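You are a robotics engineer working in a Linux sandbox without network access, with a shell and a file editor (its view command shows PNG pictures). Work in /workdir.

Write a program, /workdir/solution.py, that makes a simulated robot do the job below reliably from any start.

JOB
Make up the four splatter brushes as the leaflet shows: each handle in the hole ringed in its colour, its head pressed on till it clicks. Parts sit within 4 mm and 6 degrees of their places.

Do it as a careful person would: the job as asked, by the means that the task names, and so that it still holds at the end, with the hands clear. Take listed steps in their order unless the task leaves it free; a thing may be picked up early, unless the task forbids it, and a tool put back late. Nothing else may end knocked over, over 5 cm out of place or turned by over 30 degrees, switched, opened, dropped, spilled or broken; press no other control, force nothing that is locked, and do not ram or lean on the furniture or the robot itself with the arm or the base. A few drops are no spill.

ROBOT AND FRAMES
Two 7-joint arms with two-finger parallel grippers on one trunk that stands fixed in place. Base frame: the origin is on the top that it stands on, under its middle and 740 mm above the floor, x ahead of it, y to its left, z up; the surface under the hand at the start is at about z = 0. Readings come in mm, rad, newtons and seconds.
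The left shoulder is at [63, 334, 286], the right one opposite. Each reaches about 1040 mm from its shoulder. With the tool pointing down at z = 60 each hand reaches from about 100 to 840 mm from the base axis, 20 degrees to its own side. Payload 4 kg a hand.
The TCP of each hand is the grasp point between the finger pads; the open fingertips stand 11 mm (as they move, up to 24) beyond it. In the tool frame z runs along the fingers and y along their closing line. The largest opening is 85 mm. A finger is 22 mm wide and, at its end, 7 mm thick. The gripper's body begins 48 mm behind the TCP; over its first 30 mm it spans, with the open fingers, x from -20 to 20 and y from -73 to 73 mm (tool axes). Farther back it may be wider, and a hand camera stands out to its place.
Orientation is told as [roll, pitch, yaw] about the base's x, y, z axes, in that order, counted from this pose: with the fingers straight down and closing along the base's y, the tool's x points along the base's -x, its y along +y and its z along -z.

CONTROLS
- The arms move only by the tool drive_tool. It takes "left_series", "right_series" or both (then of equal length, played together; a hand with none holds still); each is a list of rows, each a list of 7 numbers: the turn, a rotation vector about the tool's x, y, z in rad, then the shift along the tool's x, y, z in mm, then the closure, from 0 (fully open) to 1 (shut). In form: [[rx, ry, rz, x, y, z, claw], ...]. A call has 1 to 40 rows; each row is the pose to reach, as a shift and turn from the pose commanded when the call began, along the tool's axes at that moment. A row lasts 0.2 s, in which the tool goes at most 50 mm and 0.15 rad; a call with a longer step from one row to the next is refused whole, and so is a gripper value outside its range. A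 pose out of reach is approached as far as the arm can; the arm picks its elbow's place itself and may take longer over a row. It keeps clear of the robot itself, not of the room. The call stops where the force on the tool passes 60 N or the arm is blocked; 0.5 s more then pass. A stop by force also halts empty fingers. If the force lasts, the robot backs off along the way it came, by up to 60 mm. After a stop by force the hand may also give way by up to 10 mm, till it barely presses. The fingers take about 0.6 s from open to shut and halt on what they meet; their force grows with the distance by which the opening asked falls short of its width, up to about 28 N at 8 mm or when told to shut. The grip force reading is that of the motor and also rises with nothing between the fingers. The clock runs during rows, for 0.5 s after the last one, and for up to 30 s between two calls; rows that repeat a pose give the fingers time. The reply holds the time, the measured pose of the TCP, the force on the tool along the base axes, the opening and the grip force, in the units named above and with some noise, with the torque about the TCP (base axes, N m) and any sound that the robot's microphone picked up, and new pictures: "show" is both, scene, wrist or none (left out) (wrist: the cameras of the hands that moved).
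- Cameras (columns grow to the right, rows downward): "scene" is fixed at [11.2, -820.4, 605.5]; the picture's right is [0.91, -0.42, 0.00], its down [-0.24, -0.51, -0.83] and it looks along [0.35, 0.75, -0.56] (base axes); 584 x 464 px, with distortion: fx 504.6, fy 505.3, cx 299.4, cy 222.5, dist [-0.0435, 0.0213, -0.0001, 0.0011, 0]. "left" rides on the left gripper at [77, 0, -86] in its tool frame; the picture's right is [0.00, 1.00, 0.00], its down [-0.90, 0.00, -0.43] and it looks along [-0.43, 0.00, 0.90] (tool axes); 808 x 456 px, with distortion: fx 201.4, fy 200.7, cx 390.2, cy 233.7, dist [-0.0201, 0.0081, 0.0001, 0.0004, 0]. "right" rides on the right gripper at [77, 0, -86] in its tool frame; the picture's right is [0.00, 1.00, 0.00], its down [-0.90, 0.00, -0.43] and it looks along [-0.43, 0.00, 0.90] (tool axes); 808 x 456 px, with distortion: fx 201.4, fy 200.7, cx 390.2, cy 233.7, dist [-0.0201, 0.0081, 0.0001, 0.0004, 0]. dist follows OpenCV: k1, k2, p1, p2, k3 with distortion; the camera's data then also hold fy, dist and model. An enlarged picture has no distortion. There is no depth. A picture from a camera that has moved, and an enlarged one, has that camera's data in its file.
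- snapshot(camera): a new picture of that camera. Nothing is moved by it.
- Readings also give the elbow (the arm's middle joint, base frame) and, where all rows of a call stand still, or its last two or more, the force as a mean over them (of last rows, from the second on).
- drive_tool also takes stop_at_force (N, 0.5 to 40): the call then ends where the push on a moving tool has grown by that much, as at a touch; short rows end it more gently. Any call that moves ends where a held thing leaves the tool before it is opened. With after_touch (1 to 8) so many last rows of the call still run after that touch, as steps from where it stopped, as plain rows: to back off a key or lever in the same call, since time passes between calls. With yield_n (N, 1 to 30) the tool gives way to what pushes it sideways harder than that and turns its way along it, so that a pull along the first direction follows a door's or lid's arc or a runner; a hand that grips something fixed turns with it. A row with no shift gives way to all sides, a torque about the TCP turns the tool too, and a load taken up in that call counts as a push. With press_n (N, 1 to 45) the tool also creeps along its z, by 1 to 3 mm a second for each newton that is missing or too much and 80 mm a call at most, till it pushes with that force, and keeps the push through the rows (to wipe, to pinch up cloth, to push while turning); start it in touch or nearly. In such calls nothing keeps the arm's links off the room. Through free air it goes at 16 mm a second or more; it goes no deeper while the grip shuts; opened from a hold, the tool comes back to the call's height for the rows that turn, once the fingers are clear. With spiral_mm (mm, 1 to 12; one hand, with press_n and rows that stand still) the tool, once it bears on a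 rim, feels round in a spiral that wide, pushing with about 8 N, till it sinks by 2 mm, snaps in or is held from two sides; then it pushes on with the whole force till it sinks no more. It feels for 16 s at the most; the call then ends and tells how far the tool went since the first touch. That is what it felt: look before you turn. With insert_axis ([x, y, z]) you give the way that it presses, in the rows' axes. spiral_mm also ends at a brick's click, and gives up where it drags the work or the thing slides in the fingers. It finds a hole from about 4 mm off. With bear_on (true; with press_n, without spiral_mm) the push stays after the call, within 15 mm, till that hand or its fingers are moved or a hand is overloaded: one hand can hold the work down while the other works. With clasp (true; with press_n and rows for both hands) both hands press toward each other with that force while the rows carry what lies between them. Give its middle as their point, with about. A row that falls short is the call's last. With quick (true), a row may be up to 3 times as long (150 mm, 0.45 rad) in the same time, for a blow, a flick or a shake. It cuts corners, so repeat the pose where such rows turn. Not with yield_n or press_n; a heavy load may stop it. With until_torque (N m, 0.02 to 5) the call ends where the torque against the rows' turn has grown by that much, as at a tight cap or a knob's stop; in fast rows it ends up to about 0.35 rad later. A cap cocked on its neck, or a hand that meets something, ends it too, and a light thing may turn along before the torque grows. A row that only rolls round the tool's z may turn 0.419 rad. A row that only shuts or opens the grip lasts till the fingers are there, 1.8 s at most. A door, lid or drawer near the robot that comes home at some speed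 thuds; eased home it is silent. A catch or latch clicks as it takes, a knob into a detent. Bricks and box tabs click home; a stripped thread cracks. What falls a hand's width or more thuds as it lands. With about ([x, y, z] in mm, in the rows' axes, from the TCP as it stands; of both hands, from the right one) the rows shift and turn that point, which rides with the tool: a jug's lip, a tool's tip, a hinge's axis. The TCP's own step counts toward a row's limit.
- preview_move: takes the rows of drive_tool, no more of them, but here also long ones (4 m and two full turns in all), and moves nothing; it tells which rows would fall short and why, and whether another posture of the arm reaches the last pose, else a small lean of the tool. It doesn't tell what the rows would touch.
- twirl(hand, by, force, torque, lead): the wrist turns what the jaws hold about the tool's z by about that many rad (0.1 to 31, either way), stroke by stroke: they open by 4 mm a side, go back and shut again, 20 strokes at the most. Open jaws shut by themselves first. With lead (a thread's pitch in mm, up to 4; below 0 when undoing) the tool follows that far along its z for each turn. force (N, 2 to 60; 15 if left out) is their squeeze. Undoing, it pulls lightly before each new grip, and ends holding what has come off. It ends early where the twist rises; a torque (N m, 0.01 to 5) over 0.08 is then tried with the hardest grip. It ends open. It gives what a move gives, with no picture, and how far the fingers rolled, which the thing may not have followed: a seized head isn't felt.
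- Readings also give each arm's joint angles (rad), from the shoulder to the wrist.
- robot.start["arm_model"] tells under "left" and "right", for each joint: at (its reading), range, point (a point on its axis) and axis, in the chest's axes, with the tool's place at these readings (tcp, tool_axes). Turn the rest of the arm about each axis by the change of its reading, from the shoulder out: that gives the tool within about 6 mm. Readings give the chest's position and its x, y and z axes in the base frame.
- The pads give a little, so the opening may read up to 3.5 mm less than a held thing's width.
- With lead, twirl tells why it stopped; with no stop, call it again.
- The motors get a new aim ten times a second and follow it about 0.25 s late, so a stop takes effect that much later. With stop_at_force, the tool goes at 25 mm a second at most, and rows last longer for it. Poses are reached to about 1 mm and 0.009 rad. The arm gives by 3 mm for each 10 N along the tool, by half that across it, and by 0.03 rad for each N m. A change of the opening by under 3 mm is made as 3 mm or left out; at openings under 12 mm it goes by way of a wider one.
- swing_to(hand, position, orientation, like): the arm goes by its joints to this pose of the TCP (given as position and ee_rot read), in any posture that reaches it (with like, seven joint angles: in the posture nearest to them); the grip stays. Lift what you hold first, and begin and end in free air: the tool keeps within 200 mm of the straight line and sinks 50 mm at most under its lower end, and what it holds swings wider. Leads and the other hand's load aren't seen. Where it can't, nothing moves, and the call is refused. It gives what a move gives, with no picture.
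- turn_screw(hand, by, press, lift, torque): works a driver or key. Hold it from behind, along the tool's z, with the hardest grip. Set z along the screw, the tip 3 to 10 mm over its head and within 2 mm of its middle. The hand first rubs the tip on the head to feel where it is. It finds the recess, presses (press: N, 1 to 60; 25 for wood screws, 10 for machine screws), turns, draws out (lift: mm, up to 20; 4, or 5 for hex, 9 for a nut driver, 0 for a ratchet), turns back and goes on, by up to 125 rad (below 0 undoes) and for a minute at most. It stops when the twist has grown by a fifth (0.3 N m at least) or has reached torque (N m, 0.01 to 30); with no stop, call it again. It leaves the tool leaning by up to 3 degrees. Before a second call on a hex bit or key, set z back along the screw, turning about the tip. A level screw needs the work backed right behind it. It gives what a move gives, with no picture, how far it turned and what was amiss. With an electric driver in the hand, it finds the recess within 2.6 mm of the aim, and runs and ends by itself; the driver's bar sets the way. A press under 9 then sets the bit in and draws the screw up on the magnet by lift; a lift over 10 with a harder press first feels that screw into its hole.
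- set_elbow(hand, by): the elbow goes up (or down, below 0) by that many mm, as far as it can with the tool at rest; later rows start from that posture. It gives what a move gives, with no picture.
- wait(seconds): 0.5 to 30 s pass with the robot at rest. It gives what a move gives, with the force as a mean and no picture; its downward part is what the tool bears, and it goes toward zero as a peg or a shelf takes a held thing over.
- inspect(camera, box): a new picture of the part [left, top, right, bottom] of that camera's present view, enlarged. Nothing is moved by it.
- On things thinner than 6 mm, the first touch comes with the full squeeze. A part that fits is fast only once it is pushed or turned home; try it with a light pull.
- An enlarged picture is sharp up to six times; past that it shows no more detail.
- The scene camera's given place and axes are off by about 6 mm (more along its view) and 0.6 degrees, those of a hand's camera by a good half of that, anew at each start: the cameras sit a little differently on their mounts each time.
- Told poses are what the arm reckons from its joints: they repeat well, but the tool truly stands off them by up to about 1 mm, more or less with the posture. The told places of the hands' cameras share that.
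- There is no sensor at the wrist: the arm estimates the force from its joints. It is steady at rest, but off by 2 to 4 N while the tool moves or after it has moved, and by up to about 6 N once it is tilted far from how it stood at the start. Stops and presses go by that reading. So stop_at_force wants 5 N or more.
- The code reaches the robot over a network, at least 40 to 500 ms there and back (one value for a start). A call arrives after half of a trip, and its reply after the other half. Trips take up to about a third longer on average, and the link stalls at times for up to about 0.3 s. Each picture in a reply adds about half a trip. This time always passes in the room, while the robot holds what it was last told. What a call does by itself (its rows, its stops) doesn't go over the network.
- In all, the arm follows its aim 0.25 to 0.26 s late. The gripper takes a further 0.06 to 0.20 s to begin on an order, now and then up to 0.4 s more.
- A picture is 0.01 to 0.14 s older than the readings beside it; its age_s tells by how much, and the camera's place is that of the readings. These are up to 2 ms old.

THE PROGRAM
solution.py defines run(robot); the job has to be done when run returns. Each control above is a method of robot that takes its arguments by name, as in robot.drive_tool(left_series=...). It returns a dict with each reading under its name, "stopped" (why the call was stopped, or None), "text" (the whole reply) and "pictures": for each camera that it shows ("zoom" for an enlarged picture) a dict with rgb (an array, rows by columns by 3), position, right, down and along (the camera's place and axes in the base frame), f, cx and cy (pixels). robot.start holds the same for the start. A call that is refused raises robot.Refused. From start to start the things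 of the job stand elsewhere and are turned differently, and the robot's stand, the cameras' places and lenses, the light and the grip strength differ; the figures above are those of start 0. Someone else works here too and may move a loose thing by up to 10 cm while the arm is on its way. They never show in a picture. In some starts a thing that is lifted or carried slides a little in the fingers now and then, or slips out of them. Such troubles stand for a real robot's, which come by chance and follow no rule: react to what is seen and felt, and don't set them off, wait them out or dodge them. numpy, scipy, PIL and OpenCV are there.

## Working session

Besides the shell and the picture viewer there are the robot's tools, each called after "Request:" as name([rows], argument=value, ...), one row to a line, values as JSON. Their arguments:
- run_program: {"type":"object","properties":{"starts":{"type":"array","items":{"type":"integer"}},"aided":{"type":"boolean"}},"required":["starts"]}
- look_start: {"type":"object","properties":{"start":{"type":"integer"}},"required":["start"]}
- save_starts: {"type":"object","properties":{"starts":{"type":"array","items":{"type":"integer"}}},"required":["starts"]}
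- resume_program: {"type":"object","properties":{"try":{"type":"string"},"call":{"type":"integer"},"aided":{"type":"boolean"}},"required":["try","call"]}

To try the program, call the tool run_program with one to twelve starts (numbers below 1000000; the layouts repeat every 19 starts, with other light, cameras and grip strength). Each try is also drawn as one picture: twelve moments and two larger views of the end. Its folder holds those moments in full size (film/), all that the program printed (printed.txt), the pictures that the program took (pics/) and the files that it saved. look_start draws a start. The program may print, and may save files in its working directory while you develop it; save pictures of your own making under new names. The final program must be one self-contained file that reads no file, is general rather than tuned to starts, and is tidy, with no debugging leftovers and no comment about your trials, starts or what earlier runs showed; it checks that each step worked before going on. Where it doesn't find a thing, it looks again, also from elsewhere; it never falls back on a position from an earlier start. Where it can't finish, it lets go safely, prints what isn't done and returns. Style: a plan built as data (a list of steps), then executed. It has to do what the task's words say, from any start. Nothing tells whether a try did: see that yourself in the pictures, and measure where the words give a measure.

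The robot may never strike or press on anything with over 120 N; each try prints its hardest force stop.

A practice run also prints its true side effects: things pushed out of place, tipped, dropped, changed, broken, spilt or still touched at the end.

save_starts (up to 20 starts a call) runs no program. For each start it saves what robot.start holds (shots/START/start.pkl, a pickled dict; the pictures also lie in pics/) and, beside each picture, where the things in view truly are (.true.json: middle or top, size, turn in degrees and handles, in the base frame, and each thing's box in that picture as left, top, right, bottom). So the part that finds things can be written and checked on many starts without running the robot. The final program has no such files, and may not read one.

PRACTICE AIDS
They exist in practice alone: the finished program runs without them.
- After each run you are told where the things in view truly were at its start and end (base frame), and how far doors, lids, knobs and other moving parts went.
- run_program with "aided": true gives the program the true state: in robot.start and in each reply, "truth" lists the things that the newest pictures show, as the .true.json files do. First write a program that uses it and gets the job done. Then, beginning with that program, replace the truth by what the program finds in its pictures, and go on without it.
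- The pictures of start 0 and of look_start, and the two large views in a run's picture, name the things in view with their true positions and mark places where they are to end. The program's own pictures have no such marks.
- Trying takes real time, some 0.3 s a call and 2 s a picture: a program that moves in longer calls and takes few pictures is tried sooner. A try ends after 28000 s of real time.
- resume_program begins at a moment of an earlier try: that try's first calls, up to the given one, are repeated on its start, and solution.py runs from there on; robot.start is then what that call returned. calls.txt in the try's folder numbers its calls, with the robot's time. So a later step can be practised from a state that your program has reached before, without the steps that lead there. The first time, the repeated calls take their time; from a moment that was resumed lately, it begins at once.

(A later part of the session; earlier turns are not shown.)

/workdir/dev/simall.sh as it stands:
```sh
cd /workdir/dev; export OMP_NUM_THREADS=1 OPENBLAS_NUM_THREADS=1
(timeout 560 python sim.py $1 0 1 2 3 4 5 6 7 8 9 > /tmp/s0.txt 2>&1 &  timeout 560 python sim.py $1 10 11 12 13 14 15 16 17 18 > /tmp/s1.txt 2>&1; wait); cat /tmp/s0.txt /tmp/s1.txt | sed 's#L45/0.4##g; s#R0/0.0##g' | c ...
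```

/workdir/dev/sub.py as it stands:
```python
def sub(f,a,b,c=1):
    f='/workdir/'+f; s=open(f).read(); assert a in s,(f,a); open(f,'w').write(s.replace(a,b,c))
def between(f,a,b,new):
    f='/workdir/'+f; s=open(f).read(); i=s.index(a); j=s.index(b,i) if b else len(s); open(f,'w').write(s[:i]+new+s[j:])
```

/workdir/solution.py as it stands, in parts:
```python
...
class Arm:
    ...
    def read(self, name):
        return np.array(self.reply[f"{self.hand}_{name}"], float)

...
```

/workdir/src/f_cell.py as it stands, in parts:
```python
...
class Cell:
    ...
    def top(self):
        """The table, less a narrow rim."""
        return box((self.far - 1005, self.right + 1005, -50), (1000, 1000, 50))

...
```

```bash
cd /workdir && cut -c1-175 runs/070_start356/log.txt | head -70
```

```text
[7 p1 1158s] follow stand [0.42 0.43 1.7 ] at [299.3 -21.9  -0. ] tilt 0.0 yaw -114.4 err [-1.7 -1.9] true tilt 0 yaw -115.0
[14 p4 1183s] spot round [0.13 0.18 0.38] at [ 306.5 -309.7   13.3] tilt 106.7 yaw -140.0 err [-0.5  0.3  0.3] true tilt 107 yaw 57.0
[20 p7 1206s] spot fan [0.24 0.36 0.17] at [ 322.8 -224.1   10.8] tilt 85.7 yaw 66.4 err [-1.2 -0.1 -0.2] true tilt 86 yaw 68.0
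[27 p10 1232s] spot stencil [ 0.07 -0.03 -0.02] at [310.   41.5  60. ] tilt 97.9 yaw -28.9 err [-431.   451.5   51. ] true tilt 89 yaw -77.0
[36 p13 1259s] spot stencil [ 0.14  0.12 -0.99] at [303.9  31.3  26.9] tilt 180.0 yaw 180.0 err [-437.1  441.3   17.9] true tilt 89 yaw -77.0
[42 p16 1281s] spot round [ 0.02 -0.    0.05] at [254.6 -34.6  30.2] tilt 95.6 yaw -22.9 err [-52.4 275.4  17.2] true tilt 107 yaw 57.0
[52 p20 1316s] follow stand [0.38 0.38 1.75] at [298.8 -21.3  -0.1] tilt 0.0 yaw -114.6 err [-2.2 -1.3] true tilt 0 yaw -115.0
[59 p23 1342s] spot fan [0.26 0.37 0.17] at [ 322.3 -224.1   10.1] tilt 85.8 yaw 66.5 err [-1.7 -0.1 -0.9] true tilt 86 yaw 68.0
[67 p26 1373s] spot stencil [0.35 0.25 0.17] at [ 740.3 -409.9    8.6] tilt 89.0 yaw -79.5 err [-0.7  0.1 -0.4] true tilt 89 yaw -77.0
[74 p29 1399s] spot round [0.21 0.28 0.47] at [ 306.7 -309.7   13.5] tilt 106.8 yaw -137.7 err [-0.3  0.3  0.5] true tilt 107 yaw 57.0
[81 p32 1427s] spot stencil [0.39 0.28 0.19] at [ 740.6 -410.1    8.6] tilt 89.1 yaw -79.5 err [-0.4 -0.1 -0.4] true tilt 89 yaw -77.0
[85 p33 1448s] pregrasp stencil [ 0.36 -1.    0.   60.   -0.17  0.04  0.33] at [ 740.2 -410.     8.7] tilt 89.1 yaw -79.5 err [-0.8  0.  -0.3] true tilt 89 yaw -77.0
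[87 p33 1454s] shut stencil [16.7  0.6 -2.3  0.8] at [ 740.2 -410.     8.7] tilt 89.1 yaw -79.5 err [-0.8  0.  -0.3] true tilt 89 yaw -78.0
   swing 90 right [ 598.22 -481.86   62.78] [-0.77  0.86 -0.2   1.75 -1.04  0.65  0.92] dq 1.34
   STOPPED 90 swing_to stopped (right hand): the held thing left the tool; the commanded pose is now the measured one
Trouble while trying to press the stencil head onto the blue handle: the swing was stopped: stopped (right hand): the held thing left the tool; the commanded pose is now the m
[103 p37 1506s] follow stand [0.32 0.33 0.7 ] at [300.2 -19.7   0. ] tilt 0.0 yaw -114.7 err [-0.8  0.3] true tilt 0 yaw -115.0
[112 p40 1538s] spot stencil [0.36 0.23 0.17] at [ 651.3 -399.     9.4] tilt 90.9 yaw -63.3 err [0.3 1.  0.4] true tilt 91 yaw -63.0
[118 p43 1562s] spot stencil [0.42 0.3  0.22] at [ 651.2 -399.3    9.5] tilt 90.6 yaw -63.1 err [0.2 0.7 0.5] true tilt 91 yaw -63.0
[122 p44 1581s] pregrasp stencil [ 0.42 -1.    0.3  55.   -0.32 -0.04  0.95] at [ 650.2 -399.4    9.5] tilt 90.6 yaw -63.3 err [-0.8  0.6  0.5] true tilt 91 yaw -63.0
[124 p44 1587s] shut stencil [16.7  0.5 -2.1  1.7] at [ 650.2 -399.4    9.5] tilt 90.6 yaw -63.3 err [-1.8  0.6  0.5] true tilt 91 yaw -64.0
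[129 p45 1606s] gauge stencil [ 0.37 -0.21  0.15  0.25  0.54] at [ 537.9 -431.7   75. ] tilt 0.7 yaw 135.0 err [-0.1 -0.7 -0. ] true tilt 0 yaw 137.0
[131 p45 1613s] down stencil [ 0.52  1.   -3.    1.  ] at [ 538.3 -431.7   26.3] tilt 0.2 yaw 135.0 err [-0.7  0.3  0.3] true tilt 0 yaw 138.0
[143 p48 1646s] upright stencil 0.25 at [ 537.8 -431.3   26.5] tilt 0.0 yaw 135.0 err [-0.2  0.7  0.5] true tilt 0 yaw 138.0
[146 p49 1654s] pregrasp stencil [ 0.37 -1.    0.    0.   -0.35  0.88 -0.02] at [ 537.4 -432.1   26.5] tilt 0.0 yaw 135.0 err [-0.6 -0.1  0.5] true tilt 0 yaw 138.0
[148 p49 1660s] shut stencil [18.5  0.6 -1.9  0.2] at [ 537.4 -432.1   26.5] tilt 0.0 yaw 135.0 err [-1.6 -1.1  0.5] true tilt 1 yaw 138.0
[153 p50 1670s] gauge stencil [ 0.41 -0.34  0.24  0.52 -0.48] at [313.2   6.8 187.6] tilt 0.4 yaw -114.5 err [ 0.2 -0.2 -0.4] true tilt 0 yaw -98.0
[153 p50 1670s] spigot blue [ 0.29 -0.43 -0.53  0.03] at [312.2   6.6  73.5] tilt 0.7 yaw 109.1 err [-0.8 -0.4 -0.5] true tilt 0 yaw 14.0
[155 p51 1672s] gauge stencil [ 0.4  -0.13  0.01  0.13 -0.05] at [312.    5.9 172.6] tilt 0.1 yaw -114.5 err [-0.  -1.1 -0.4] true tilt 0 yaw -98.0
[155 p51 1672s] spigot blue [0.28 0.04 0.1  0.03] at [312.2   6.7  73.6] tilt 0.7 yaw 109.1 err [-0.8 -0.3 -0.4] true tilt 0 yaw 14.0
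[156 p51 1678s] mount stencil [ 5.07  0.1  -0.2   1.1 ] at [312.6   7.  146. ] tilt 0.1 yaw -114.5 err [-0.4  0.   0. ] true tilt 0 yaw -98.0
   slide 157 [-0.31 -0.82 -2.41] left [-0.41 -0.62 -2.31] [-0.13  0.1  -0.2 ] [ 0.2 -0.4  4.2]
   slide 158 [-0.41 -0.62 -4.71] left [-1.21 -1.02 -4.41] [-0.19  0.25 -0.19] [-0.3 -0.4  8.3]
   slide 159 [-1.21 -1.02 -6.81] left [-1.51 -1.52 -5.71] [-0.32  0.25 -0.19] [-0.2 -1.1 12.2]
   slide 160 [-1.51 -1.52 -8.11] left [-1.11 -1.52 -4.21] [-0.09  0.2  -0.19] [ 0.1 -0.8 10. ]
[160 p51 1686s] press stencil [ 1.   4.  17.6  0.  -0.6  8.9] at [313.4   7.7 140.6] tilt 0.2 yaw -114.4 err [-0.6 -0.3 -0.4] true tilt 1 yaw -98.0
[174 p54 1722s] upright stencil 0.26 at [312.2   6.  140.7] tilt 0.9 yaw -114.0 err [-0.8 -1.  -0.3] true tilt 1 yaw -97.0
[181 p57 1743s] spot fan [0.31 0.12] at [ 322.7 -224.5   12.3] tilt 85.7 yaw 66.7 err [-1.3 -0.5  1.3] true tilt 86 yaw 68.0
[184 p58 1754s] pregrasp fan [ 0.36 -1.    0.   60.    0.14 -0.19  0.91] at [ 323.7 -224.7   12.2] tilt 85.7 yaw 66.8 err [-0.3 -0.7  1.2] true tilt 86 yaw 68.0
[186 p58 1760s] shut fan [16.5 -1.8 -1.7 -0.2] at [ 323.7 -224.7   12.2] tilt 85.7 yaw 66.8 err [-0.3 -0.7  1.2] true tilt 86 yaw 69.0
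[191 p59 1779s] gauge fan [ 0.3   0.44  0.08 -0.2   0.21] at [ 448.  -124.9   78.5] tilt 0.6 yaw -180.0 err [-1.  -0.9  1.5] true tilt 2 yaw -177.0
[193 p59 1786s] down fan [ 2.15  0.6  -5.6   1.1 ] at [ 447.6 -125.3   29.9] tilt 0.5 yaw -179.9 err [-0.4 -1.3  1.9] true tilt 2 yaw -177.0
[205 p62 1818s] upright fan 0.24 at [ 448.4 -125.3   27.2] tilt 0.0 yaw -173.6 err [-0.6 -0.3 -0.8] true tilt 0 yaw -177.0
[208 p63 1826s] pregrasp fan [ 0.32 -1.    0.    0.    0.25  0.05  0.03] at [ 448.1 -125.3   27.3] tilt 0.0 yaw -173.7 err [-0.9 -0.3 -0.7] true tilt 0 yaw -177.0
[210 p63 1832s] shut fan [ 4.   1.2 -1.   1.1] at [ 448.1 -125.3   27.3] tilt 0.0 yaw -173.7 err [-0.9 -0.3 -0.7] true tilt 0 yaw -173.0
[214 p64 1841s] gauge fan [0.42 0.29 0.23 0.32 0.14] at [288.4 -47.4 189.9] tilt 0.5 yaw -114.7 err [-0.6 -1.4 -1.1] true tilt 0 yaw -114.0
[214 p64 1841s] spigot black [ 0.33 -0.85 -0.91  0.04] at [286.8 -47.7  73. ] tilt 0.4 yaw 110.6 err [-1.2 -0.7 -1. ] true tilt 0 yaw 13.0
[216 p65 1844s] gauge fan [ 0.42  0.09 -0.01 -0.25 -0.09] at [287.2 -47.2 173.9] tilt 0.1 yaw -114.7 err [ 0.2 -0.2 -1.1] true tilt 0 yaw -114.0
[216 p65 1844s] spigot black [0.3  0.58 0.2  0.02] at [287.3 -47.5  73. ] tilt 0.4 yaw 110.6 err [-0.7 -0.5 -1. ] true tilt 0 yaw 13.0
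[217 p65 1850s] mount fan [ 5.18  0.1  -1.1  -0.7 ] at [288.1 -46.3 147.5] tilt 0.1 yaw -114.7 err [ 0.1 -1.3 -0.5] true tilt 0 yaw -114.0
   slide 218 [-0.91 -1.52 -2.42] left [-0.71 -1.02 -2.32] [ 0.    0.15 -0.04] [ 0.1 -0.7  3.4]
   slide 219 [-0.71 -1.02 -4.72] left [-1.11 -1.42 -4.32] [-0.    0.28 -0.04] [ 0.4 -0.6  7.3]
   slide 220 [-1.11 -1.42 -6.72] left [-1.51 -1.42 -5.42] [-0.11  0.32 -0.04] [-0.1 -0.7 11.9]
   slide 221 [-1.51 -1.42 -7.82] left [-1.21 -1.42 -4.02] [ 0.05  0.25 -0.04] [-0.2 -0.9  9.1]
[221 p65 1857s] press fan [ 1.   4.   4.  -0.3  0.2  9.8] at [288.5 -46.4 141.9] tilt 0.2 yaw -114.6 err [-0.5 -0.4 -1.1] true tilt 0 yaw -114.0
[232 p68 1889s] upright fan 0.28 at [287.4 -48.7 142.5] tilt 0.8 yaw -117.3 err [-0.6 -0.7 -0.5] true tilt 1 yaw -115.0
[239 p71 1911s] spot round [0.34] at [ 306.4 -310.    13.3] tilt 107.1 yaw -140.1 err [-0.6  0.   0.3] true tilt 107 yaw 57.0
[248 p72 1947s] pregrasp round [ 0.33  1.    3.3  60.   -1.09 -0.07  0.56] at [ 306.8 -308.9   13. ] tilt 107.1 yaw -140.0 err [-0.2  1.1  0. ] true tilt 107 yaw 57.0
[250 p72 1953s] shut round [16.5  2.   0.4  0.1] at [ 306.8 -308.9   13. ] tilt 107.1 yaw -140.0 err [-1.2  1.1  0. ] true tilt 106 yaw 55.0
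[255 p73 1972s] gauge round [ 0.38 -0.09  0.22  0.74  1.73] at [430.6 -53.2  79.6] tilt 2.1 yaw 135.0 err [-0.4 -0.2  1.6] true tilt 2 yaw -90.0
[257 p73 1980s] down round [1.02 1.1  3.2  2.4 ] at [431.2 -52.7  30.6] tilt 0.3 yaw 135.3 err [ 0.2 -0.7  0.6] true tilt 1 yaw -90.0
   slide 261 [ 0.  0. 25.] left [-1.4 -0.3 -0.2] [-0.04 -0.04  0.02] [0.2 3.2 0.1]
[274 p76 2023s] upright round 0.31 at [431.4 -52.6  29.3] tilt 0.0 yaw 135.2 err [-0.6 -0.6 -0.7] true tilt 0 yaw -90.0
   slide 276 [ -0.16  -0.47 -40.57] left [0.34 0.93 1.13] [ 0.   0.  -0.1] [ 0.3 -1.3  0.2]
[278 p77 2029s] pregrasp round [ 0.34 -1.    0.    0.    0.32  0.17  0.02] at [431.1 -52.5  29.3] tilt 0.0 yaw 135.2 err [-0.9 -0.5 -0.7] true tilt 0 yaw -90.0
[280 p77 2035s] shut round [ 9.7  0.8 -1.4  0.4] at [431.1 -52.5  29.3] tilt 0.0 yaw 135.2 err [-0.9 -0.5 -0.7] true tilt 0 yaw -90.0
   slide 281 [ 0.  0. 60.] left [ 0.  -0.7 -1.2] [-0.08  0.08  0.  ] [-0.2 -1.7 -1.3]
[285 p78 2049s] gauge round [ 0.5   0.26  0.26 -0.16  0.32] at [ 263.3 -102.6  193.3] tilt 0.8 yaw -114.7 err [-0.7 -0.6 -0.7] true tilt 1 yaw 20.0
[285 p78 2049s] spigot yellow [ 0.32 -0.16  0.01  0.01] at [ 262.  -103.7   73.2] tilt 0.5 yaw 109.8 err [-1.  -0.7 -0.8] true tilt 0 yaw 9.0
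[287 p79 2052s] gauge round [ 0.51  0.03  0.04 -0.04  0.01] at [ 262.  -103.4  176.3] tilt 0.4 yaw -114.7 err [-0.  -0.4 -0.7] true tilt 0 yaw 20.0
```

View /workdir/runs/070_start356/film.png

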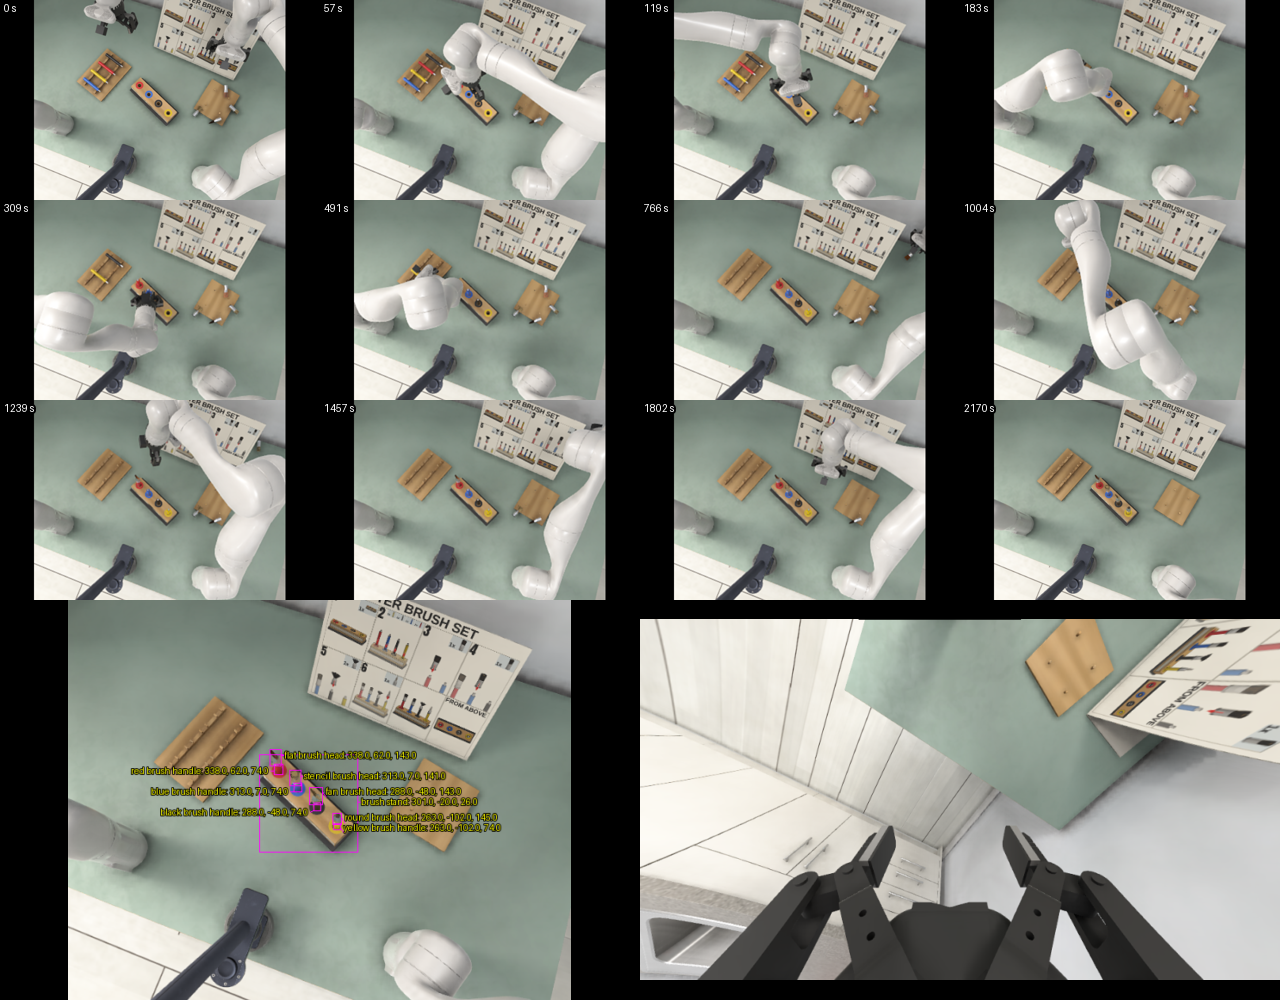

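```bash
cd /workdir && python - <<'E'
exec(open('/workdir/dev/sub.py').read())
sub('src/f_cell.py','self.right + 1005, -50)','self.right + 1012, -50)')
E
V=1 bash dev/simall.sh 0 | cut -c1-200; OMP_NUM_THREADS=1 python dev/t57.py 064 | cut -c1-260; rm -rf old/src_v7; cp -r src old/src_v7; bash dev/final.sh; cp solution.py old/final_v3.py; md5sum solution.py; grep -n "note(\|spy\|truth\|open(" solution.py
```

```text
 0 red bluL52/0.7 bla yelL45/0.5 flaR60/0.4^(466,-188) fla steL65/3.1^(466,-188) ste fanR90/6.5_(475,-162) fanR60/1.4^(466,-188) fan rouR60/0.4^(466,-188) rou | sw213 hi261 17s
 1 redL60/3.9 bluL125/8.3_(370,216) bluL60/3.3 blaL60/1.8 yelR38/5.6 flaR60/0.0^(502,-296) fla steR125/8.3_(373,-0) steR60/0.0^(502,-296) ste fanR125/8.3_(488,-323) fanR65/2.2^(502,-296) fan rouR60/0.
 2 red bluL52/2.0 bla yel flaR60/0.8^(520,-296) fla steR90/6.5_(544,-286) steR60/0.0^(520,-296) ste fanL60/3.3^(448,136) fan rouR45/4.7^(520,-296) rou | sw202 hi261 16s
 3 red blu blaL52/0.7 yel flaR60/4.8^(520,-296) fla steL60/2.5^(466,28) ste fanR60/0.0^(520,-296) fan rouR60/0.0^(520,-296) rou | sw215 hi292 16s
 4 redL52/0.7 blu blaL52/0.7 yel flaR60/0.8^(520,-404) fla steR60/0.5^(520,-404) ste fanR60/0.8^(520,-404) fan rouR65/0.6^(520,-404) rou | sw181 hi261 15s
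 5 red bluL52/0.7 bla yelL52/0.7 flaR45/1.3^(520,-404) fla steR60/0.0^(394,-170) ste fanR60/0.8^(520,-404) fan rouR45/1.7^(520,-404) rou | sw186 hi292 17s
 6 red bluL52/0.7 bla yelL52/0.7 flaR60/0.4^(520,-422) fla steL60/2.5^(430,-98) ste fanR60/0.7^(430,-98) fan rouR60/0.8^(520,-422) rou | sw184 hi295 17s
 7 redL52/0.7 bluL45/0.6 blaL52/0.7 yel flaR110/9.6_(438,-126) flaR60/1.4^(412,-116) fla steR60/0.0^(502,-422) ste fanR110/7.7_(529,-419) fanR65/2.2^(502,-422) fan rouR60/0.8^(502,-422) rou | sw198 hi
 8 red blu blaL60/1.3 yelL45/0.6 flaR60/0.0^(448,-458) fla steR60/0.0^(268,-152) steL0/2.5 fanR65/1.4^(484,-476) fan rouR45/0.9^(448,-458) rou | sw191 hi261 23s
 9 red blu blaL45/1.7 yelL38/1.8 flaR110/8.2_(356,-34) flaR60/1.4^(358,-62) fla steR125/8.6_(466,-394) steR65/3.5^(466,-386) ste fanR45/1.1^(466,-368) fan rouR55/0.3^(466,-368) rou | sw205 hi261 34s
10 redL52/0.7 blu bla yel flaR60/0.6^(520,-350) fla steR70/11.3_(544,-358) steR60/0.0^(520,-350) ste fanR125/8.3_(536,-372) fanR60/1.4^(520,-350) fan rouR60/0.8^(430,-8) rou | sw218 hi261 19s
11 red blu bla yelL60/1.3 flaR55/0.4^(502,-404) fla steL60/2.5^(250,10) ste fanR110/8.0_(527,-416) fanR65/2.2^(502,-404) fan rouR55/0.3^(502,-404) rou | sw221 hi261 19s
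12 redL45/1.2 bluR52/3.2 bla yelL38/3.1 flaR90/6.5_(527,-416) flaR65/2.2^(502,-404) fla steR90/6.5_(526,-396) steR60/0.0^(502,-404) ste fanR110/7.7_(527,-416) fanR65/2.2^(502,-404) fan rouR125/8.3_(51
13 red bluL52/1.0 blaL52/0.7 yel flaR60/0.3^(502,-404) fla steR60/5.0^(502,-404) ste fanR45/0.9^(502,-386) fan rouR60/2.7^(502,-368) rou | sw204 hi264 17s
14 redL52/0.7 blu bla yel flaR90/6.5_(473,-145) flaR65/2.2^(448,-116) fla steR60/0.0^(448,-134) ste fanR60/0.0^(376,-134) fan rouL55/3.6^(412,-98) rou | sw201 hi261 23s
15 redL45/0.5 blu blaL52/0.7 yel flaR90/6.5_(412,-34) flaR60/1.4^(340,-80) fla steR60/0.0^(358,-134) ste fanL60/4.6^(430,-26) fan rouR40/3.5^(412,-62) rou | sw196 hi261 21s
16 red bluL52/0.7 bla yel flaR60/0.3^(304,-134) fla steL55/3.3^(448,64) ste fanR65/5.2^(304,-134) fan rouR60/2.8^(520,-440) rou | sw178 hi267 16s
17 (short) redL52/0.7 blu blaL52/0.7 yelL52/0.7 flaR60/0.0^(520,-404) fla steR60/0.0^(520,-404) ste fanR60/0.0^(520,-404) fan rouR65/0.6^(520,-404) rou | sw197 hi305 16s
18 redL52/0.7 blu blaL52/0.7 yel flaR60/0.8^(466,-116) fla steR45/4.0^(466,-116) ste fanR90/6.8_(493,-111) fanR65/2.2^(466,-116) fan rouR110/7.7_(495,-110) rouR65/2.2^(466,-116) rou | sw202 hi261 18s
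343 1 l0.87/7 s0.35/7 r0.82/8 b0.76/9 far660 r-497 | l0.86/2 s0.42/3 r0.76/6 b0.65/2 far666 r-500 | l0.88/2 s0.64/1 r0.84/2 b0.77/1 far666 r-500
344 2 l0.72/3 s0.42/5 r0.79/2 b0.65/1 far750 r-497 | l0.71/3 s0.45/2 r0.87/5 b0.72/5 far750 r-500 | l0.75/3 s0.65/1 r0.88/2 b0.71/0 far750 r-503 | l0.89/6 s0.65/1 r0.86/1 b0.83/1 far750 r-503 | l0.74/3 s0.66/1 r0.88/1 b0.87/1 far750 r-503
345 3 l0.68/2 s0.47/4 r0.84/3 b0.77/3 far771 r-497 | l0.66/6 s0.49/8 r0.87/7 b0.81/7 far771 r-506 | l0.69/3 s0.68/0 r0.86/2 b0.78/2 far771 r-506
346 4 l0.74/5 s0.41/8 r0.86/4 b0.80/5 far753 r-605 | l0.72/1 s0.53/4 r0.88/4 b0.76/3 far759 r-605 | l0.71/2 s0.69/1 r0.89/1 b0.78/2 far759 r-605
347 5 l0.86/5 s0.49/3 r0.84/4 b0.73/4 far695 r-644 | l0.89/3 s0.51/5 r0.88/5 b0.74/5 far695 r-650 | l0.88/1 s0.65/1 r0.88/2 b0.79/1 far695 r-650 | l0.89/2 s0.67/1 r0.86/2 b0.87/1 far695 r-653 | l0.87/2 s0.67/1 r0.88/2 b0.86/1 far695 r-653
348 6 l0.87/6 s0.49/1 r0.83/1 b0.82/1 far764 r-602 | l0.87/9 s0.48/8 r0.84/7 b0.81/7 far764 r-608 | l0.86/3 s0.65/0 r0.87/1 b0.83/0 far764 r-608
349 7 l0.80/6 s0.36/1 r0.73/8 b0.78/4 far741 r-655 | l0.84/5 s0.35/9 r0.84/2 b0.79/5 far744 r-656 | l0.76/2 s0.67/1 r0.85/2 b0.80/2 far744 r-656
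350 8 l0.87/9 s0.41/11 r0.86/9 b0.87/10 far681 r-650 | l0.87/3 s0.49/2 r0.85/3 b0.84/3 far692 r-650 | l0.85/2 s0.65/4 r0.86/4 b0.86/4 far695 r-650 | l0.87/1 s0.69/3 r0.87/3 b0.86/3 far695 r-650
351 9 l0.87/7 s0.50/4 r0.86/6 b0.81/5 far646 r-602 | l0.89/9 s0.47/5 r0.87/6 b0.83/7 far652 r-614 | l0.87/3 s0.65/2 r0.87/1 b0.80/2 far676 r-614 | l0.86/0 s0.69/2 r0.88/1 b0.83/2 far682 r-614 | l0.87/0 s0.65/2 r0.87/2 b0.84/2 far682 r-614
352 10 l0.69/7 s0.43/3 r0.79/7 b0.75/6 far761 r-554 | l0.70/4 s0.42/2 r0.83/4 b0.77/5 far761 r-554 | l0.67/3 s0.65/1 r0.88/1 b0.79/0 far767 r-554
353 11 l0.87/5 s0.47/6 r0.86/7 b0.83/5 far703 r-701 | l0.87/8 s0.48/4 r0.86/3 b0.85/5 far714 r-710 | l0.86/4 s0.66/2 r0.85/1 b0.86/1 far714 r-710
354 12 l0.89/5 s0.50/5 r0.85/5 b0.78/5 far716 r-608 | l0.86/5 s0.40/3 r0.83/0 b0.74/1 far716 r-608 | l0.89/2 s0.67/0 r0.88/1 b0.76/1 far716 r-608
undefined set()
1879 lines; over 120: 0 max 120
2ea2ed60006277ce78a90fe8f19b1168  solution.py
```

Request:
run_program(starts=[412,413,414,415,416,417,418,419,420,421,422,423])

```text
start 412: the program ran to its end; ended at 1452 s after 539 calls; force stops 0; side effects: none; picture: runs/071_start412/film.png
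truly, at the start (base frame, mm): brush stand middle [300.0, -151.0, 26.0], turned 29.0 degrees; red brush handle middle [314.0, 161.0, 25.0], turned -179.0 degrees; blue brush handle middle [210.0, 160.0, 25.0], turned -179.0 degrees; black brush handle middle [366.0, 161.0, 25.0], turned -179.0 degrees; yellow brush handle middle [262.0, 160.0, 25.0], turned -179.0 degrees; flat brush head middle [376.0, -371.0, 7.0], turned -11.0 degrees; stencil brush head middle [290.0, -402.0, 17.0], turned -67.0 degrees; fan brush head middle [319.0, -350.0, 15.0], turned -29.0 degrees; round brush head middle [272.0, -299.0, 15.0], turned 60.0 degrees; brush leaflet middle [564.0, -67.0, 133.0], turned -89.0 degrees; brush head board middle [259.0, -354.0, 9.0], turned -93.0 degrees; handle board middle [288.0, 160.0, 13.0], turned -89.0 degrees
truly, at the end (base frame, mm): brush stand middle [300.0, -151.0, 26.0], turned 29.0 degrees; red brush handle middle [221.0, -195.0, 74.0], turned -134.0 degrees; blue brush handle middle [273.0, -166.0, 74.0], turned -140.0 degrees; black brush handle middle [326.0, -137.0, 74.0], turned -138.0 degrees; yellow brush handle middle [378.0, -107.0, 74.0], turned -113.0 degrees; flat brush head middle [221.0, -195.0, 143.0], turned -151.0 degrees; stencil brush head middle [274.0, -166.0, 141.0], turned -60.0 degrees; fan brush head middle [326.0, -137.0, 143.0], turned 29.0 degrees; round brush head middle [379.0, -108.0, 145.0], turned 163.0 degrees
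All four brushes are made up.

start 413: the program ran to its end; ended at 1606 s after 605 calls; force stops 0; side effects: none; picture: runs/071_start413/film.png
truly, at the start (base frame, mm): brush stand middle [301.0, -20.0, 26.0], turned -115.0 degrees; red brush handle middle [371.0, 243.0, 25.0], turned 162.0 degrees; blue brush handle middle [273.0, 276.0, 25.0], turned 162.0 degrees; black brush handle middle [421.0, 227.0, 25.0], turned 162.0 degrees; yellow brush handle middle [322.0, 260.0, 25.0], turned 162.0 degrees; flat brush head middle [457.0, -318.0, 15.0], turned -69.0 degrees; stencil brush head middle [387.0, -375.0, 15.0], turned -58.0 degrees; fan brush head middle [324.0, -224.0, 11.0], turned 68.0 degrees; round brush head middle [307.0, -310.0, 13.0], turned 57.0 degrees; brush leaflet middle [640.0, -138.0, 133.0], turned -95.0 degrees; brush head board middle [398.0, -295.0, 9.0], turned -103.0 degrees; handle board middle [346.0, 251.0, 13.0], turned -108.0 degrees
truly, at the end (base frame, mm): brush stand middle [301.0, -20.0, 26.0], turned -115.0 degrees; red brush handle middle [338.0, 62.0, 74.0], turned -143.0 degrees; blue brush handle middle [313.0, 7.0, 74.0], turned 14.0 degrees; black brush handle middle [288.0, -47.0, 74.0], turned 11.0 degrees; yellow brush handle middle [263.0, -102.0, 74.0], turned 9.0 degrees; flat brush head middle [338.0, 62.0, 143.0], turned -115.0 degrees; stencil brush head middle [313.0, 7.0, 141.0], turned -47.0 degrees; fan brush head middle [288.0, -47.0, 143.0], turned -115.0 degrees; round brush head middle [263.0, -102.0, 145.0], turned 20.0 degrees; pink silk middle [113.0, 709.0, 17.0], its own corners [[138.0, 771.0, 0.0], [152.0, 641.0, 0.0], [43.0, 609.0, 0.0], [46.0, 822.0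, 2.0]], 43% lying open
Trouble while trying to press the fan head onto the black handle: the swing was stopped: stopped (right hand): the held thing left the tool; the commanded pose is now the measured one
Trouble while trying to press the fan head onto the black handle: the right hand was stopped: stopped in row 8 (right hand): the held thing left the tool; the commanded pose is now the measured one
All four brushes are made up.

start 414: the program ran to its end; ended at 1600 s after 598 calls; force stops 0; side effects: none; picture: runs/071_start414/film.png
truly, at the start (base frame, mm): brush stand middle [292.0, 42.0, 26.0], turned -146.0 degrees; red brush handle middle [411.0, 301.0, 25.0], turned 173.0 degrees; blue brush handle middle [307.0, 314.0, 25.0], turned 173.0 degrees; black brush handle middle [462.0, 294.0, 25.0], turned 173.0 degrees; yellow brush handle middle [359.0, 308.0, 25.0], turned 173.0 degrees; flat brush head middle [471.0, -171.0, 7.0], turned 58.0 degrees; stencil brush head middle [381.0, -278.0, 17.0], turned -38.0 degrees; fan brush head middle [280.0, -296.0, 11.0], turned -128.0 degrees; round brush head middle [322.0, -264.0, 15.0], turned -109.0 degrees; brush leaflet middle [618.0, -52.0, 133.0], turned -87.0 degrees; brush head board middle [381.0, -299.0, 9.0], turned -80.0 degrees; handle board middle [384.0, 304.0, 13.0], turned -97.0 degrees
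truly, at the end (base frame, mm): brush stand middle [292.0, 42.0, 26.0], turned -146.0 degrees; red brush handle middle [366.0, 93.0, 74.0], turned -131.0 degrees; blue brush handle middle [316.0, 59.0, 74.0], turned 26.0 degrees; black brush handle middle [267.0, 26.0, 74.0], turned 25.0 degrees; yellow brush handle middle [217.0, -8.0, 74.0], turned 72.0 degrees; flat brush head middle [366.0, 92.0, 143.0], turned -146.0 degrees; stencil brush head middle [316.0, 59.0, 141.0], turned -58.0 degrees; fan brush head middle [266.0, 26.0, 143.0], turned 34.0 degrees; round brush head middle [217.0, -8.0, 145.0], turned -55.0 degrees; pink silk middle [113.0, 759.0, 17.0], its own corners [[138.0, 821.0, 0.0], [152.0, 691.0, 0.0], [43.0, 659.0, 0.0], [46.0, 872.0, 2.0]], 43% lying open
Trouble while trying to press the fan head onto the black handle: the swing was stopped: stopped (right hand): the held thing left the tool; the commanded pose is now the measured one
Trouble while trying to press the fan head onto the black handle: the right hand was stopped: stopped in row 5 (right hand): the held thing left the tool; the commanded pose is now the measured one
All four brushes are made up.

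start 415: the program ran to its end; ended at 1332 s after 499 calls; force stops 0; side effects: none; picture: runs/071_start415/film.png
truly, at the start (base frame, mm): brush stand middle [405.0, -55.0, 26.0], turned -45.0 degrees; red brush handle middle [419.0, 214.0, 25.0], turned -177.0 degrees; blue brush handle middle [316.0, 207.0, 25.0], turned -177.0 degrees; black brush handle middle [471.0, 217.0, 25.0], turned -177.0 degrees; yellow brush handle middle [367.0, 211.0, 25.0], turned -177.0 degrees; flat brush head middle [299.0, -348.0, 15.0], turned 150.0 degrees; stencil brush head middle [287.0, -283.0, 14.0], turned 131.0 degrees; fan brush head middle [380.0, -273.0, 15.0], turned 158.0 degrees; round brush head middle [466.0, -359.0, 12.0], turned -37.0 degrees; handle board middle [393.0, 212.0, 13.0], turned -87.0 degrees; brush leaflet middle [637.0, -90.0, 133.0], turned -91.0 degrees; brush head board middle [378.0, -300.0, 9.0], turned -90.0 degrees
truly, at the end (base frame, mm): brush stand middle [405.0, -55.0, 26.0], turned -45.0 degrees; red brush handle middle [341.0, 8.0, 74.0], turned -143.0 degrees; blue brush handle middle [384.0, -34.0, 74.0], turned 40.0 degrees; black brush handle middle [427.0, -76.0, 74.0], turned -143.0 degrees; yellow brush handle middle [469.0, -119.0, 74.0], turned 37.0 degrees; flat brush head middle [341.0, 8.0, 143.0], turned -45.0 degrees; stencil brush head middle [384.0, -34.0, 141.0], turned 91.0 degrees; fan brush head middle [427.0, -76.0, 143.0], turned -45.0 degrees; round brush head middle [469.0, -119.0, 145.0], turned 108.0 degrees; pink silk middle [113.0, 709.0, 17.0], its own corners [[139.0, 771.0, 0.0], [152.0, 641.0, 0.0], [43.0, 609.0, 0.0], [47.0, 822.0, 2.0]], 43% lying open
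All four brushes are made up.

start 416: the program ran to its end; ended at 1545 s after 574 calls; force stops 0; side effects: none; picture: runs/071_start416/film.png
truly, at the start (base frame, mm): brush stand middle [382.0, -104.0, 26.0], turned -98.0 degrees; red brush handle middle [364.0, 192.0, 25.0], turned 168.0 degrees; blue brush handle middle [262.0, 215.0, 25.0], turned 168.0 degrees; black brush handle middle [415.0, 181.0, 25.0], turned 168.0 degrees; yellow brush handle middle [313.0, 203.0, 25.0], turned 168.0 degrees; flat brush head middle [318.0, -370.0, 15.0], turned 101.0 degrees; stencil brush head middle [413.0, -438.0, 16.0], turned -39.0 degrees; fan brush head middle [433.0, -277.0, 7.0], turned 5.0 degrees; round brush head middle [397.0, -350.0, 16.0], turned -69.0 degrees; brush leaflet middle [613.0, -110.0, 133.0], turned -92.0 degrees; brush head board middle [319.0, -380.0, 9.0], turned -77.0 degrees; handle board middle [338.0, 198.0, 13.0], turned -102.0 degrees
truly, at the end (base frame, mm): brush stand middle [382.0, -104.0, 26.0], turned -98.0 degrees; red brush handle middle [395.0, -15.0, 74.0], turned -130.0 degrees; blue brush handle middle [386.0, -75.0, 74.0], turned -15.0 degrees; black brush handle middle [378.0, -134.0, 74.0], turned -17.0 degrees; yellow brush handle middle [369.0, -194.0, 74.0], turned -15.0 degrees; flat brush head middle [395.0, -15.0, 143.0], turned 82.0 degrees; stencil brush head middle [386.0, -75.0, 141.0], turned -17.0 degrees; fan brush head middle [378.0, -134.0, 143.0], turned -98.0 degrees; round brush head middle [369.0, -194.0, 145.0], turned -95.0 degrees; pink silk middle [113.0, 659.0, 17.0], its own corners [[139.0, 721.0, 0.0], [152.0, 591.0, 0.0], [43.0, 559.0, 0.0], [47.0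, 772.0, 2.0]], 43% lying open
Trouble while trying to press the stencil head onto the blue handle: the swing was stopped: stopped (right hand): the held thing left the tool; the commanded pose is now the measured one
All four brushes are made up.

start 417: the program ran to its end; ended at 1412 s after 529 calls; force stops 0; side effects: none; picture: runs/071_start417/film.png
truly, at the start (base frame, mm): brush stand middle [337.0, -56.0, 26.0], turned 45.0 degrees; red brush handle middle [416.0, 251.0, 25.0], turned 174.0 degrees; blue brush handle middle [312.0, 263.0, 25.0], turned 174.0 degrees; black brush handle middle [467.0, 246.0, 25.0], turned 174.0 degrees; yellow brush handle middle [364.0, 257.0, 25.0], turned 174.0 degrees; flat brush head middle [442.0, -391.0, 7.0], turned 88.0 degrees; stencil brush head middle [245.0, -311.0, 9.0], turned -93.0 degrees; fan brush head middle [490.0, -294.0, 11.0], turned 122.0 degrees; round brush head middle [341.0, -309.0, 15.0], turned -149.0 degrees; brush leaflet middle [645.0, 47.0, 133.0], turned -86.0 degrees; handle board middle [389.0, 254.0, 13.0], turned -96.0 degrees; brush head board middle [391.0, -288.0, 9.0], turned -90.0 degrees
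truly, at the end (base frame, mm): brush stand middle [337.0, -56.0, 26.0], turned 45.0 degrees; red brush handle middle [273.0, -120.0, 74.0], turned -141.0 degrees; blue brush handle middle [316.0, -78.0, 74.0], turned -119.0 degrees; black brush handle middle [359.0, -35.0, 74.0], turned -145.0 degrees; yellow brush handle middle [401.0, 7.0, 74.0], turned -123.0 degrees; flat brush head middle [273.0, -120.0, 143.0], turned -136.0 degrees; stencil brush head middle [316.0, -78.0, 141.0], turned 143.0 degrees; fan brush head middle [358.0, -35.0, 143.0], turned 45.0 degrees; round brush head middle [401.0, 7.0, 145.0], turned 121.0 degrees
All four brushes are made up.

start 418: the program ran to its end; ended at 1531 s after 571 calls; force stops 0; side effects: none; picture: runs/071_start418/film.png
truly, at the start (base frame, mm): brush stand middle [359.0, -95.0, 26.0], turned 77.0 degrees; red brush handle middle [415.0, 154.0, 25.0], turned 158.0 degrees; blue brush handle middle [318.0, 192.0, 25.0], turned 158.0 degrees; black brush handle middle [463.0, 135.0, 25.0], turned 158.0 degrees; yellow brush handle middle [366.0, 173.0, 25.0], turned 158.0 degrees; flat brush head middle [316.0, -303.0, 7.0], turned -123.0 degrees; stencil brush head middle [388.0, -374.0, 17.0], turned 150.0 degrees; fan brush head middle [497.0, -367.0, 13.0], turned 83.0 degrees; round brush head middle [316.0, -464.0, 7.0], turned 139.0 degrees; brush head board middle [405.0, -382.0, 9.0], turned -64.0 degrees; brush leaflet middle [652.0, -36.0, 133.0], turned -93.0 degrees; handle board middle [390.0, 163.0, 13.0], turned -112.0 degrees
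truly, at the end (base frame, mm): brush stand middle [359.0, -95.0, 26.0], turned 77.0 degrees; red brush handle middle [339.0, -182.0, 74.0], turned -15.0 degrees; blue brush handle middle [353.0, -124.0, 74.0], turned -45.0 degrees; black brush handle middle [366.0, -65.0, 74.0], turned -131.0 degrees; yellow brush handle middle [380.0, -7.0, 74.0], turned -133.0 degrees; flat brush head middle [339.0, -182.0, 143.0], turned -103.0 degrees; stencil brush head middle [353.0, -124.0, 141.0], turned -167.0 degrees; fan brush head middle [366.0, -66.0, 143.0], turned 77.0 degrees; round brush head middle [379.0, -7.0, 145.0], turned 123.0 degrees
Trouble while trying to press the round head onto the yellow handle: the right hand was stopped: stopped in row 5 (right hand): the held thing left the tool; the commanded pose is now the measured one
All four brushes are made up.

start 419: the program ran to its end; ended at 1997 s after 741 calls; force stops 0; side effects: none; picture: runs/071_start419/film.png
truly, at the start (base frame, mm): brush stand middle [200.0, 101.0, 26.0], turned 126.0 degrees; red brush handle middle [292.0, 387.0, 25.0], turned 158.0 degrees; blue brush handle middle [195.0, 425.0, 25.0], turned 158.0 degrees; black brush handle middle [341.0, 368.0, 25.0], turned 158.0 degrees; yellow brush handle middle [244.0, 406.0, 25.0], turned 158.0 degrees; flat brush head middle [198.0, -88.0, 10.0], turned -152.0 degrees; stencil brush head middle [252.0, -232.0, 17.0], turned -57.0 degrees; fan brush head middle [200.0, -174.0, 13.0], turned -39.0 degrees; round brush head middle [414.0, -214.0, 7.0], turned -168.0 degrees; brush leaflet middle [549.0, 14.0, 133.0], turned -88.0 degrees; handle board middle [267.0, 396.0, 13.0], turned -112.0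 degrees; brush head board middle [285.0, -182.0, 9.0], turned -97.0 degrees
truly, at the end (base frame, mm): brush stand middle [200.0, 101.0, 26.0], turned 126.0 degrees; red brush handle middle [252.0, 28.0, 74.0], turned -127.0 degrees; blue brush handle middle [217.0, 77.0, 74.0], turned -15.0 degrees; black brush handle middle [182.0, 126.0, 74.0], turned -150.0 degrees; yellow brush handle middle [147.0, 174.0, 74.0], turned -148.0 degrees; flat brush head middle [252.0, 28.0, 143.0], turned 125.0 degrees; stencil brush head middle [217.0, 77.0, 141.0], turned -166.0 degrees; fan brush head middle [182.0, 126.0, 143.0], turned 126.0 degrees; round brush head middle [147.0, 174.0, 145.0], turned -100.0 degrees
Trouble while trying to press the flat head onto the red handle: the right hand was stopped: stopped in row 4 (right hand): the held thing left the tool; the commanded pose is now the measured one
Trouble while trying to press the stencil head onto the blue handle: the swing was stopped: stopped (right hand): the held thing left the tool; the commanded pose is now the measured one
Trouble while trying to press the stencil head onto the blue handle: the swing was stopped: stopped (right hand): the held thing left the tool; the commanded pose is now the measured one
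Trouble while trying to press the stencil head onto the blue handle: the stencil head slipped out of the fingers
Trouble while trying to press the fan head onto the black handle: the swing was stopped: stopped (right hand): the held thing left the tool; the commanded pose is now the measured one
All four brushes are made up.

start 420: the program ran to its end; ended at 1279 s after 496 calls; force stops 0; side effects: none; picture: runs/071_start420/film.png
truly, at the start (base frame, mm): brush stand middle [296.0, 37.0, 26.0], turned 162.0 degrees; red brush handle middle [422.0, 378.0, 25.0], turned 174.0 degrees; blue brush handle middle [318.0, 388.0, 25.0], turned 174.0 degrees; black brush handle middle [473.0, 373.0, 25.0], turned 174.0 degrees; yellow brush handle middle [370.0, 383.0, 25.0], turned 174.0 degrees; flat brush head middle [384.0, -228.0, 13.0], turned 58.0 degrees; stencil brush head middle [307.0, -102.0, 17.0], turned 63.0 degrees; fan brush head middle [314.0, -173.0, 14.0], turned -102.0 degrees; round brush head middle [488.0, -142.0, 9.0], turned -49.0 degrees; handle board middle [395.0, 380.0, 13.0], turned -96.0 degrees; brush leaflet middle [633.0, 88.0, 133.0], turned -89.0 degrees; brush head board middle [385.0, -155.0, 9.0], turned -90.0 degrees
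truly, at the end (base frame, mm): brush stand middle [296.0, 37.0, 26.0], turned 162.0 degrees; red brush handle middle [381.0, 9.0, 74.0], turned -141.0 degrees; blue brush handle middle [324.0, 28.0, 74.0], turned 21.0 degrees; black brush handle middle [267.0, 47.0, 74.0], turned 44.0 degrees; yellow brush handle middle [211.0, 66.0, 74.0], turned 42.0 degrees; flat brush head middle [382.0, 9.0, 143.0], turned 161.0 degrees; stencil brush head middle [324.0, 28.0, 141.0], turned -106.0 degrees; fan brush head middle [267.0, 47.0, 143.0], turned 162.0 degrees; round brush head middle [211.0, 65.0, 145.0], turned -105.0 degrees
All four brushes are made up.

start 421: the program ran to its end; ended at 1736 s after 616 calls; force stops 0; side effects: none; picture: runs/071_start421/film.png
truly, at the start (base frame, mm): brush stand middle [302.0, 89.0, 26.0], turned -144.0 degrees; red brush handle middle [446.0, 369.0, 25.0], turned -169.0 degrees; blue brush handle middle [344.0, 349.0, 25.0], turned -169.0 degrees; black brush handle middle [497.0, 378.0, 25.0], turned -169.0 degrees; yellow brush handle middle [395.0, 359.0, 25.0], turned -169.0 degrees; flat brush head middle [406.0, -64.0, 9.0], turned -81.0 degrees; stencil brush head middle [388.0, -130.0, 17.0], turned -135.0 degrees; fan brush head middle [458.0, -111.0, 15.0], turned -179.0 degrees; round brush head middle [283.0, -180.0, 10.0], turned -40.0 degrees; brush head board middle [385.0, -155.0, 9.0], turned -90.0 degrees; brush leaflet middle [655.0, 30.0, 133.0], turned -88.0 degrees; handle board middle [420.0, 363.0, 13.0], turned -79.0 degrees
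truly, at the end (base frame, mm): brush stand middle [302.0, 89.0, 26.0], turned -144.0 degrees; red brush handle middle [375.0, 142.0, 74.0], turned -150.0 degrees; blue brush handle middle [326.0, 107.0, 74.0], turned 26.0 degrees; black brush handle middle [278.0, 72.0, 74.0], turned 29.0 degrees; yellow brush handle middle [229.0, 37.0, 74.0], turned 69.0 degrees; flat brush head middle [375.0, 142.0, 143.0], turned -144.0 degrees; stencil brush head middle [326.0, 107.0, 141.0], turned -32.0 degrees; fan brush head middle [278.0, 72.0, 143.0], turned 35.0 degrees; round brush head middle [229.0, 37.0, 145.0], turned -77.0 degrees
Trouble while trying to press the flat head onto the red handle: the right hand was stopped: stopped in row 6 (right hand): the force on the tool changed by as much as was asked; the commanded pose now lies on the row's line, as far along as the tool got
Trouble while trying to press the round head onto the yellow handle: the swing was stopped: stopped (right hand): the held thing left the tool; the commanded pose is now the measured one
All four brushes are made up.

start 422: the program ran to its end; ended at 1694 s after 609 calls; force stops 0; side effects: none; picture: runs/071_start422/film.png
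truly, at the start (base frame, mm): brush stand middle [387.0, 33.0, 26.0], turned 39.0 degrees; red brush handle middle [385.0, 298.0, 25.0], turned 168.0 degrees; blue brush handle middle [284.0, 321.0, 25.0], turned 168.0 degrees; black brush handle middle [436.0, 287.0, 25.0], turned 168.0 degrees; yellow brush handle middle [335.0, 310.0, 25.0], turned 168.0 degrees; flat brush head middle [311.0, -187.0, 15.0], turned 10.0 degrees; stencil brush head middle [427.0, -163.0, 14.0], turned 73.0 degrees; fan brush head middle [439.0, -311.0, 15.0], turned -139.0 degrees; round brush head middle [383.0, -204.0, 15.0], turned 113.0 degrees; handle board middle [359.0, 304.0, 13.0], turned -102.0 degrees; brush leaflet middle [640.0, 27.0, 133.0], turned -89.0 degrees; brush head board middle [377.0, -243.0, 9.0], turned -101.0 degrees
truly, at the end (base frame, mm): brush stand middle [387.0, 33.0, 26.0], turned 39.0 degrees; red brush handle middle [317.0, -24.0, 74.0], turned -102.0 degrees; blue brush handle middle [364.0, 14.0, 74.0], turned 101.0 degrees; black brush handle middle [411.0, 52.0, 74.0], turned -129.0 degrees; yellow brush handle middle [458.0, 89.0, 74.0], turned -106.0 degrees; flat brush head middle [317.0, -24.0, 143.0], turned -142.0 degrees; stencil brush head middle [363.0, 14.0, 141.0], turned -164.0 degrees; fan brush head middle [411.0, 52.0, 143.0], turned -142.0 degrees; round brush head middle [457.0, 89.0, 145.0], turned 175.0 degrees
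Trouble while trying to press the flat head onto the red handle: the swing was stopped: stopped (right hand): the held thing left the tool; the commanded pose is now the measured one
Trouble while trying to press the flat head onto the red handle: the swing was stopped: stopped (right hand): the held thing left the tool; the commanded pose is now the measured one
All four brushes are made up.

start 423: the program ran to its end; ended at 1319 s after 484 calls; force stops 0; side effects: none; picture: runs/071_start423/film.png
truly, at the start (base frame, mm): brush stand middle [227.0, 22.0, 26.0], turned 26.0 degrees; red brush handle middle [386.0, 246.0, 25.0], turned 162.0 degrees; blue brush handle middle [287.0, 277.0, 25.0], turned 162.0 degrees; black brush handle middle [436.0, 230.0, 25.0], turned 162.0 degrees; yellow brush handle middle [337.0, 261.0, 25.0], turned 162.0 degrees; flat brush head middle [297.0, -403.0, 14.0], turned -32.0 degrees; stencil brush head middle [319.0, -272.0, 17.0], turned 119.0 degrees; fan brush head middle [425.0, -330.0, 13.0], turned 41.0 degrees; round brush head middle [248.0, -293.0, 12.0], turned -122.0 degrees; brush leaflet middle [575.0, -103.0, 133.0], turned -88.0 degrees; handle board middle [361.0, 253.0, 13.0], turned -108.0 degrees; brush head board middle [337.0, -344.0, 9.0], turned -93.0 degrees
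truly, at the end (base frame, mm): brush stand middle [227.0, 22.0, 26.0], turned 26.0 degrees; red brush handle middle [146.0, -17.0, 74.0], turned 152.0 degrees; blue brush handle middle [201.0, 9.0, 74.0], turned -161.0 degrees; black brush handle middle [254.0, 35.0, 74.0], turned -161.0 degrees; yellow brush handle middle [308.0, 61.0, 74.0], turned -145.0 degrees; flat brush head middle [146.0, -17.0, 144.0], turned 25.0 degrees; stencil brush head middle [200.0, 9.0, 141.0], turned 118.0 degrees; fan brush head middle [254.0, 35.0, 143.0], turned 26.0 degrees; round brush head middle [308.0, 61.0, 145.0], turned -110.0 degrees
All four brushes are made up.
```

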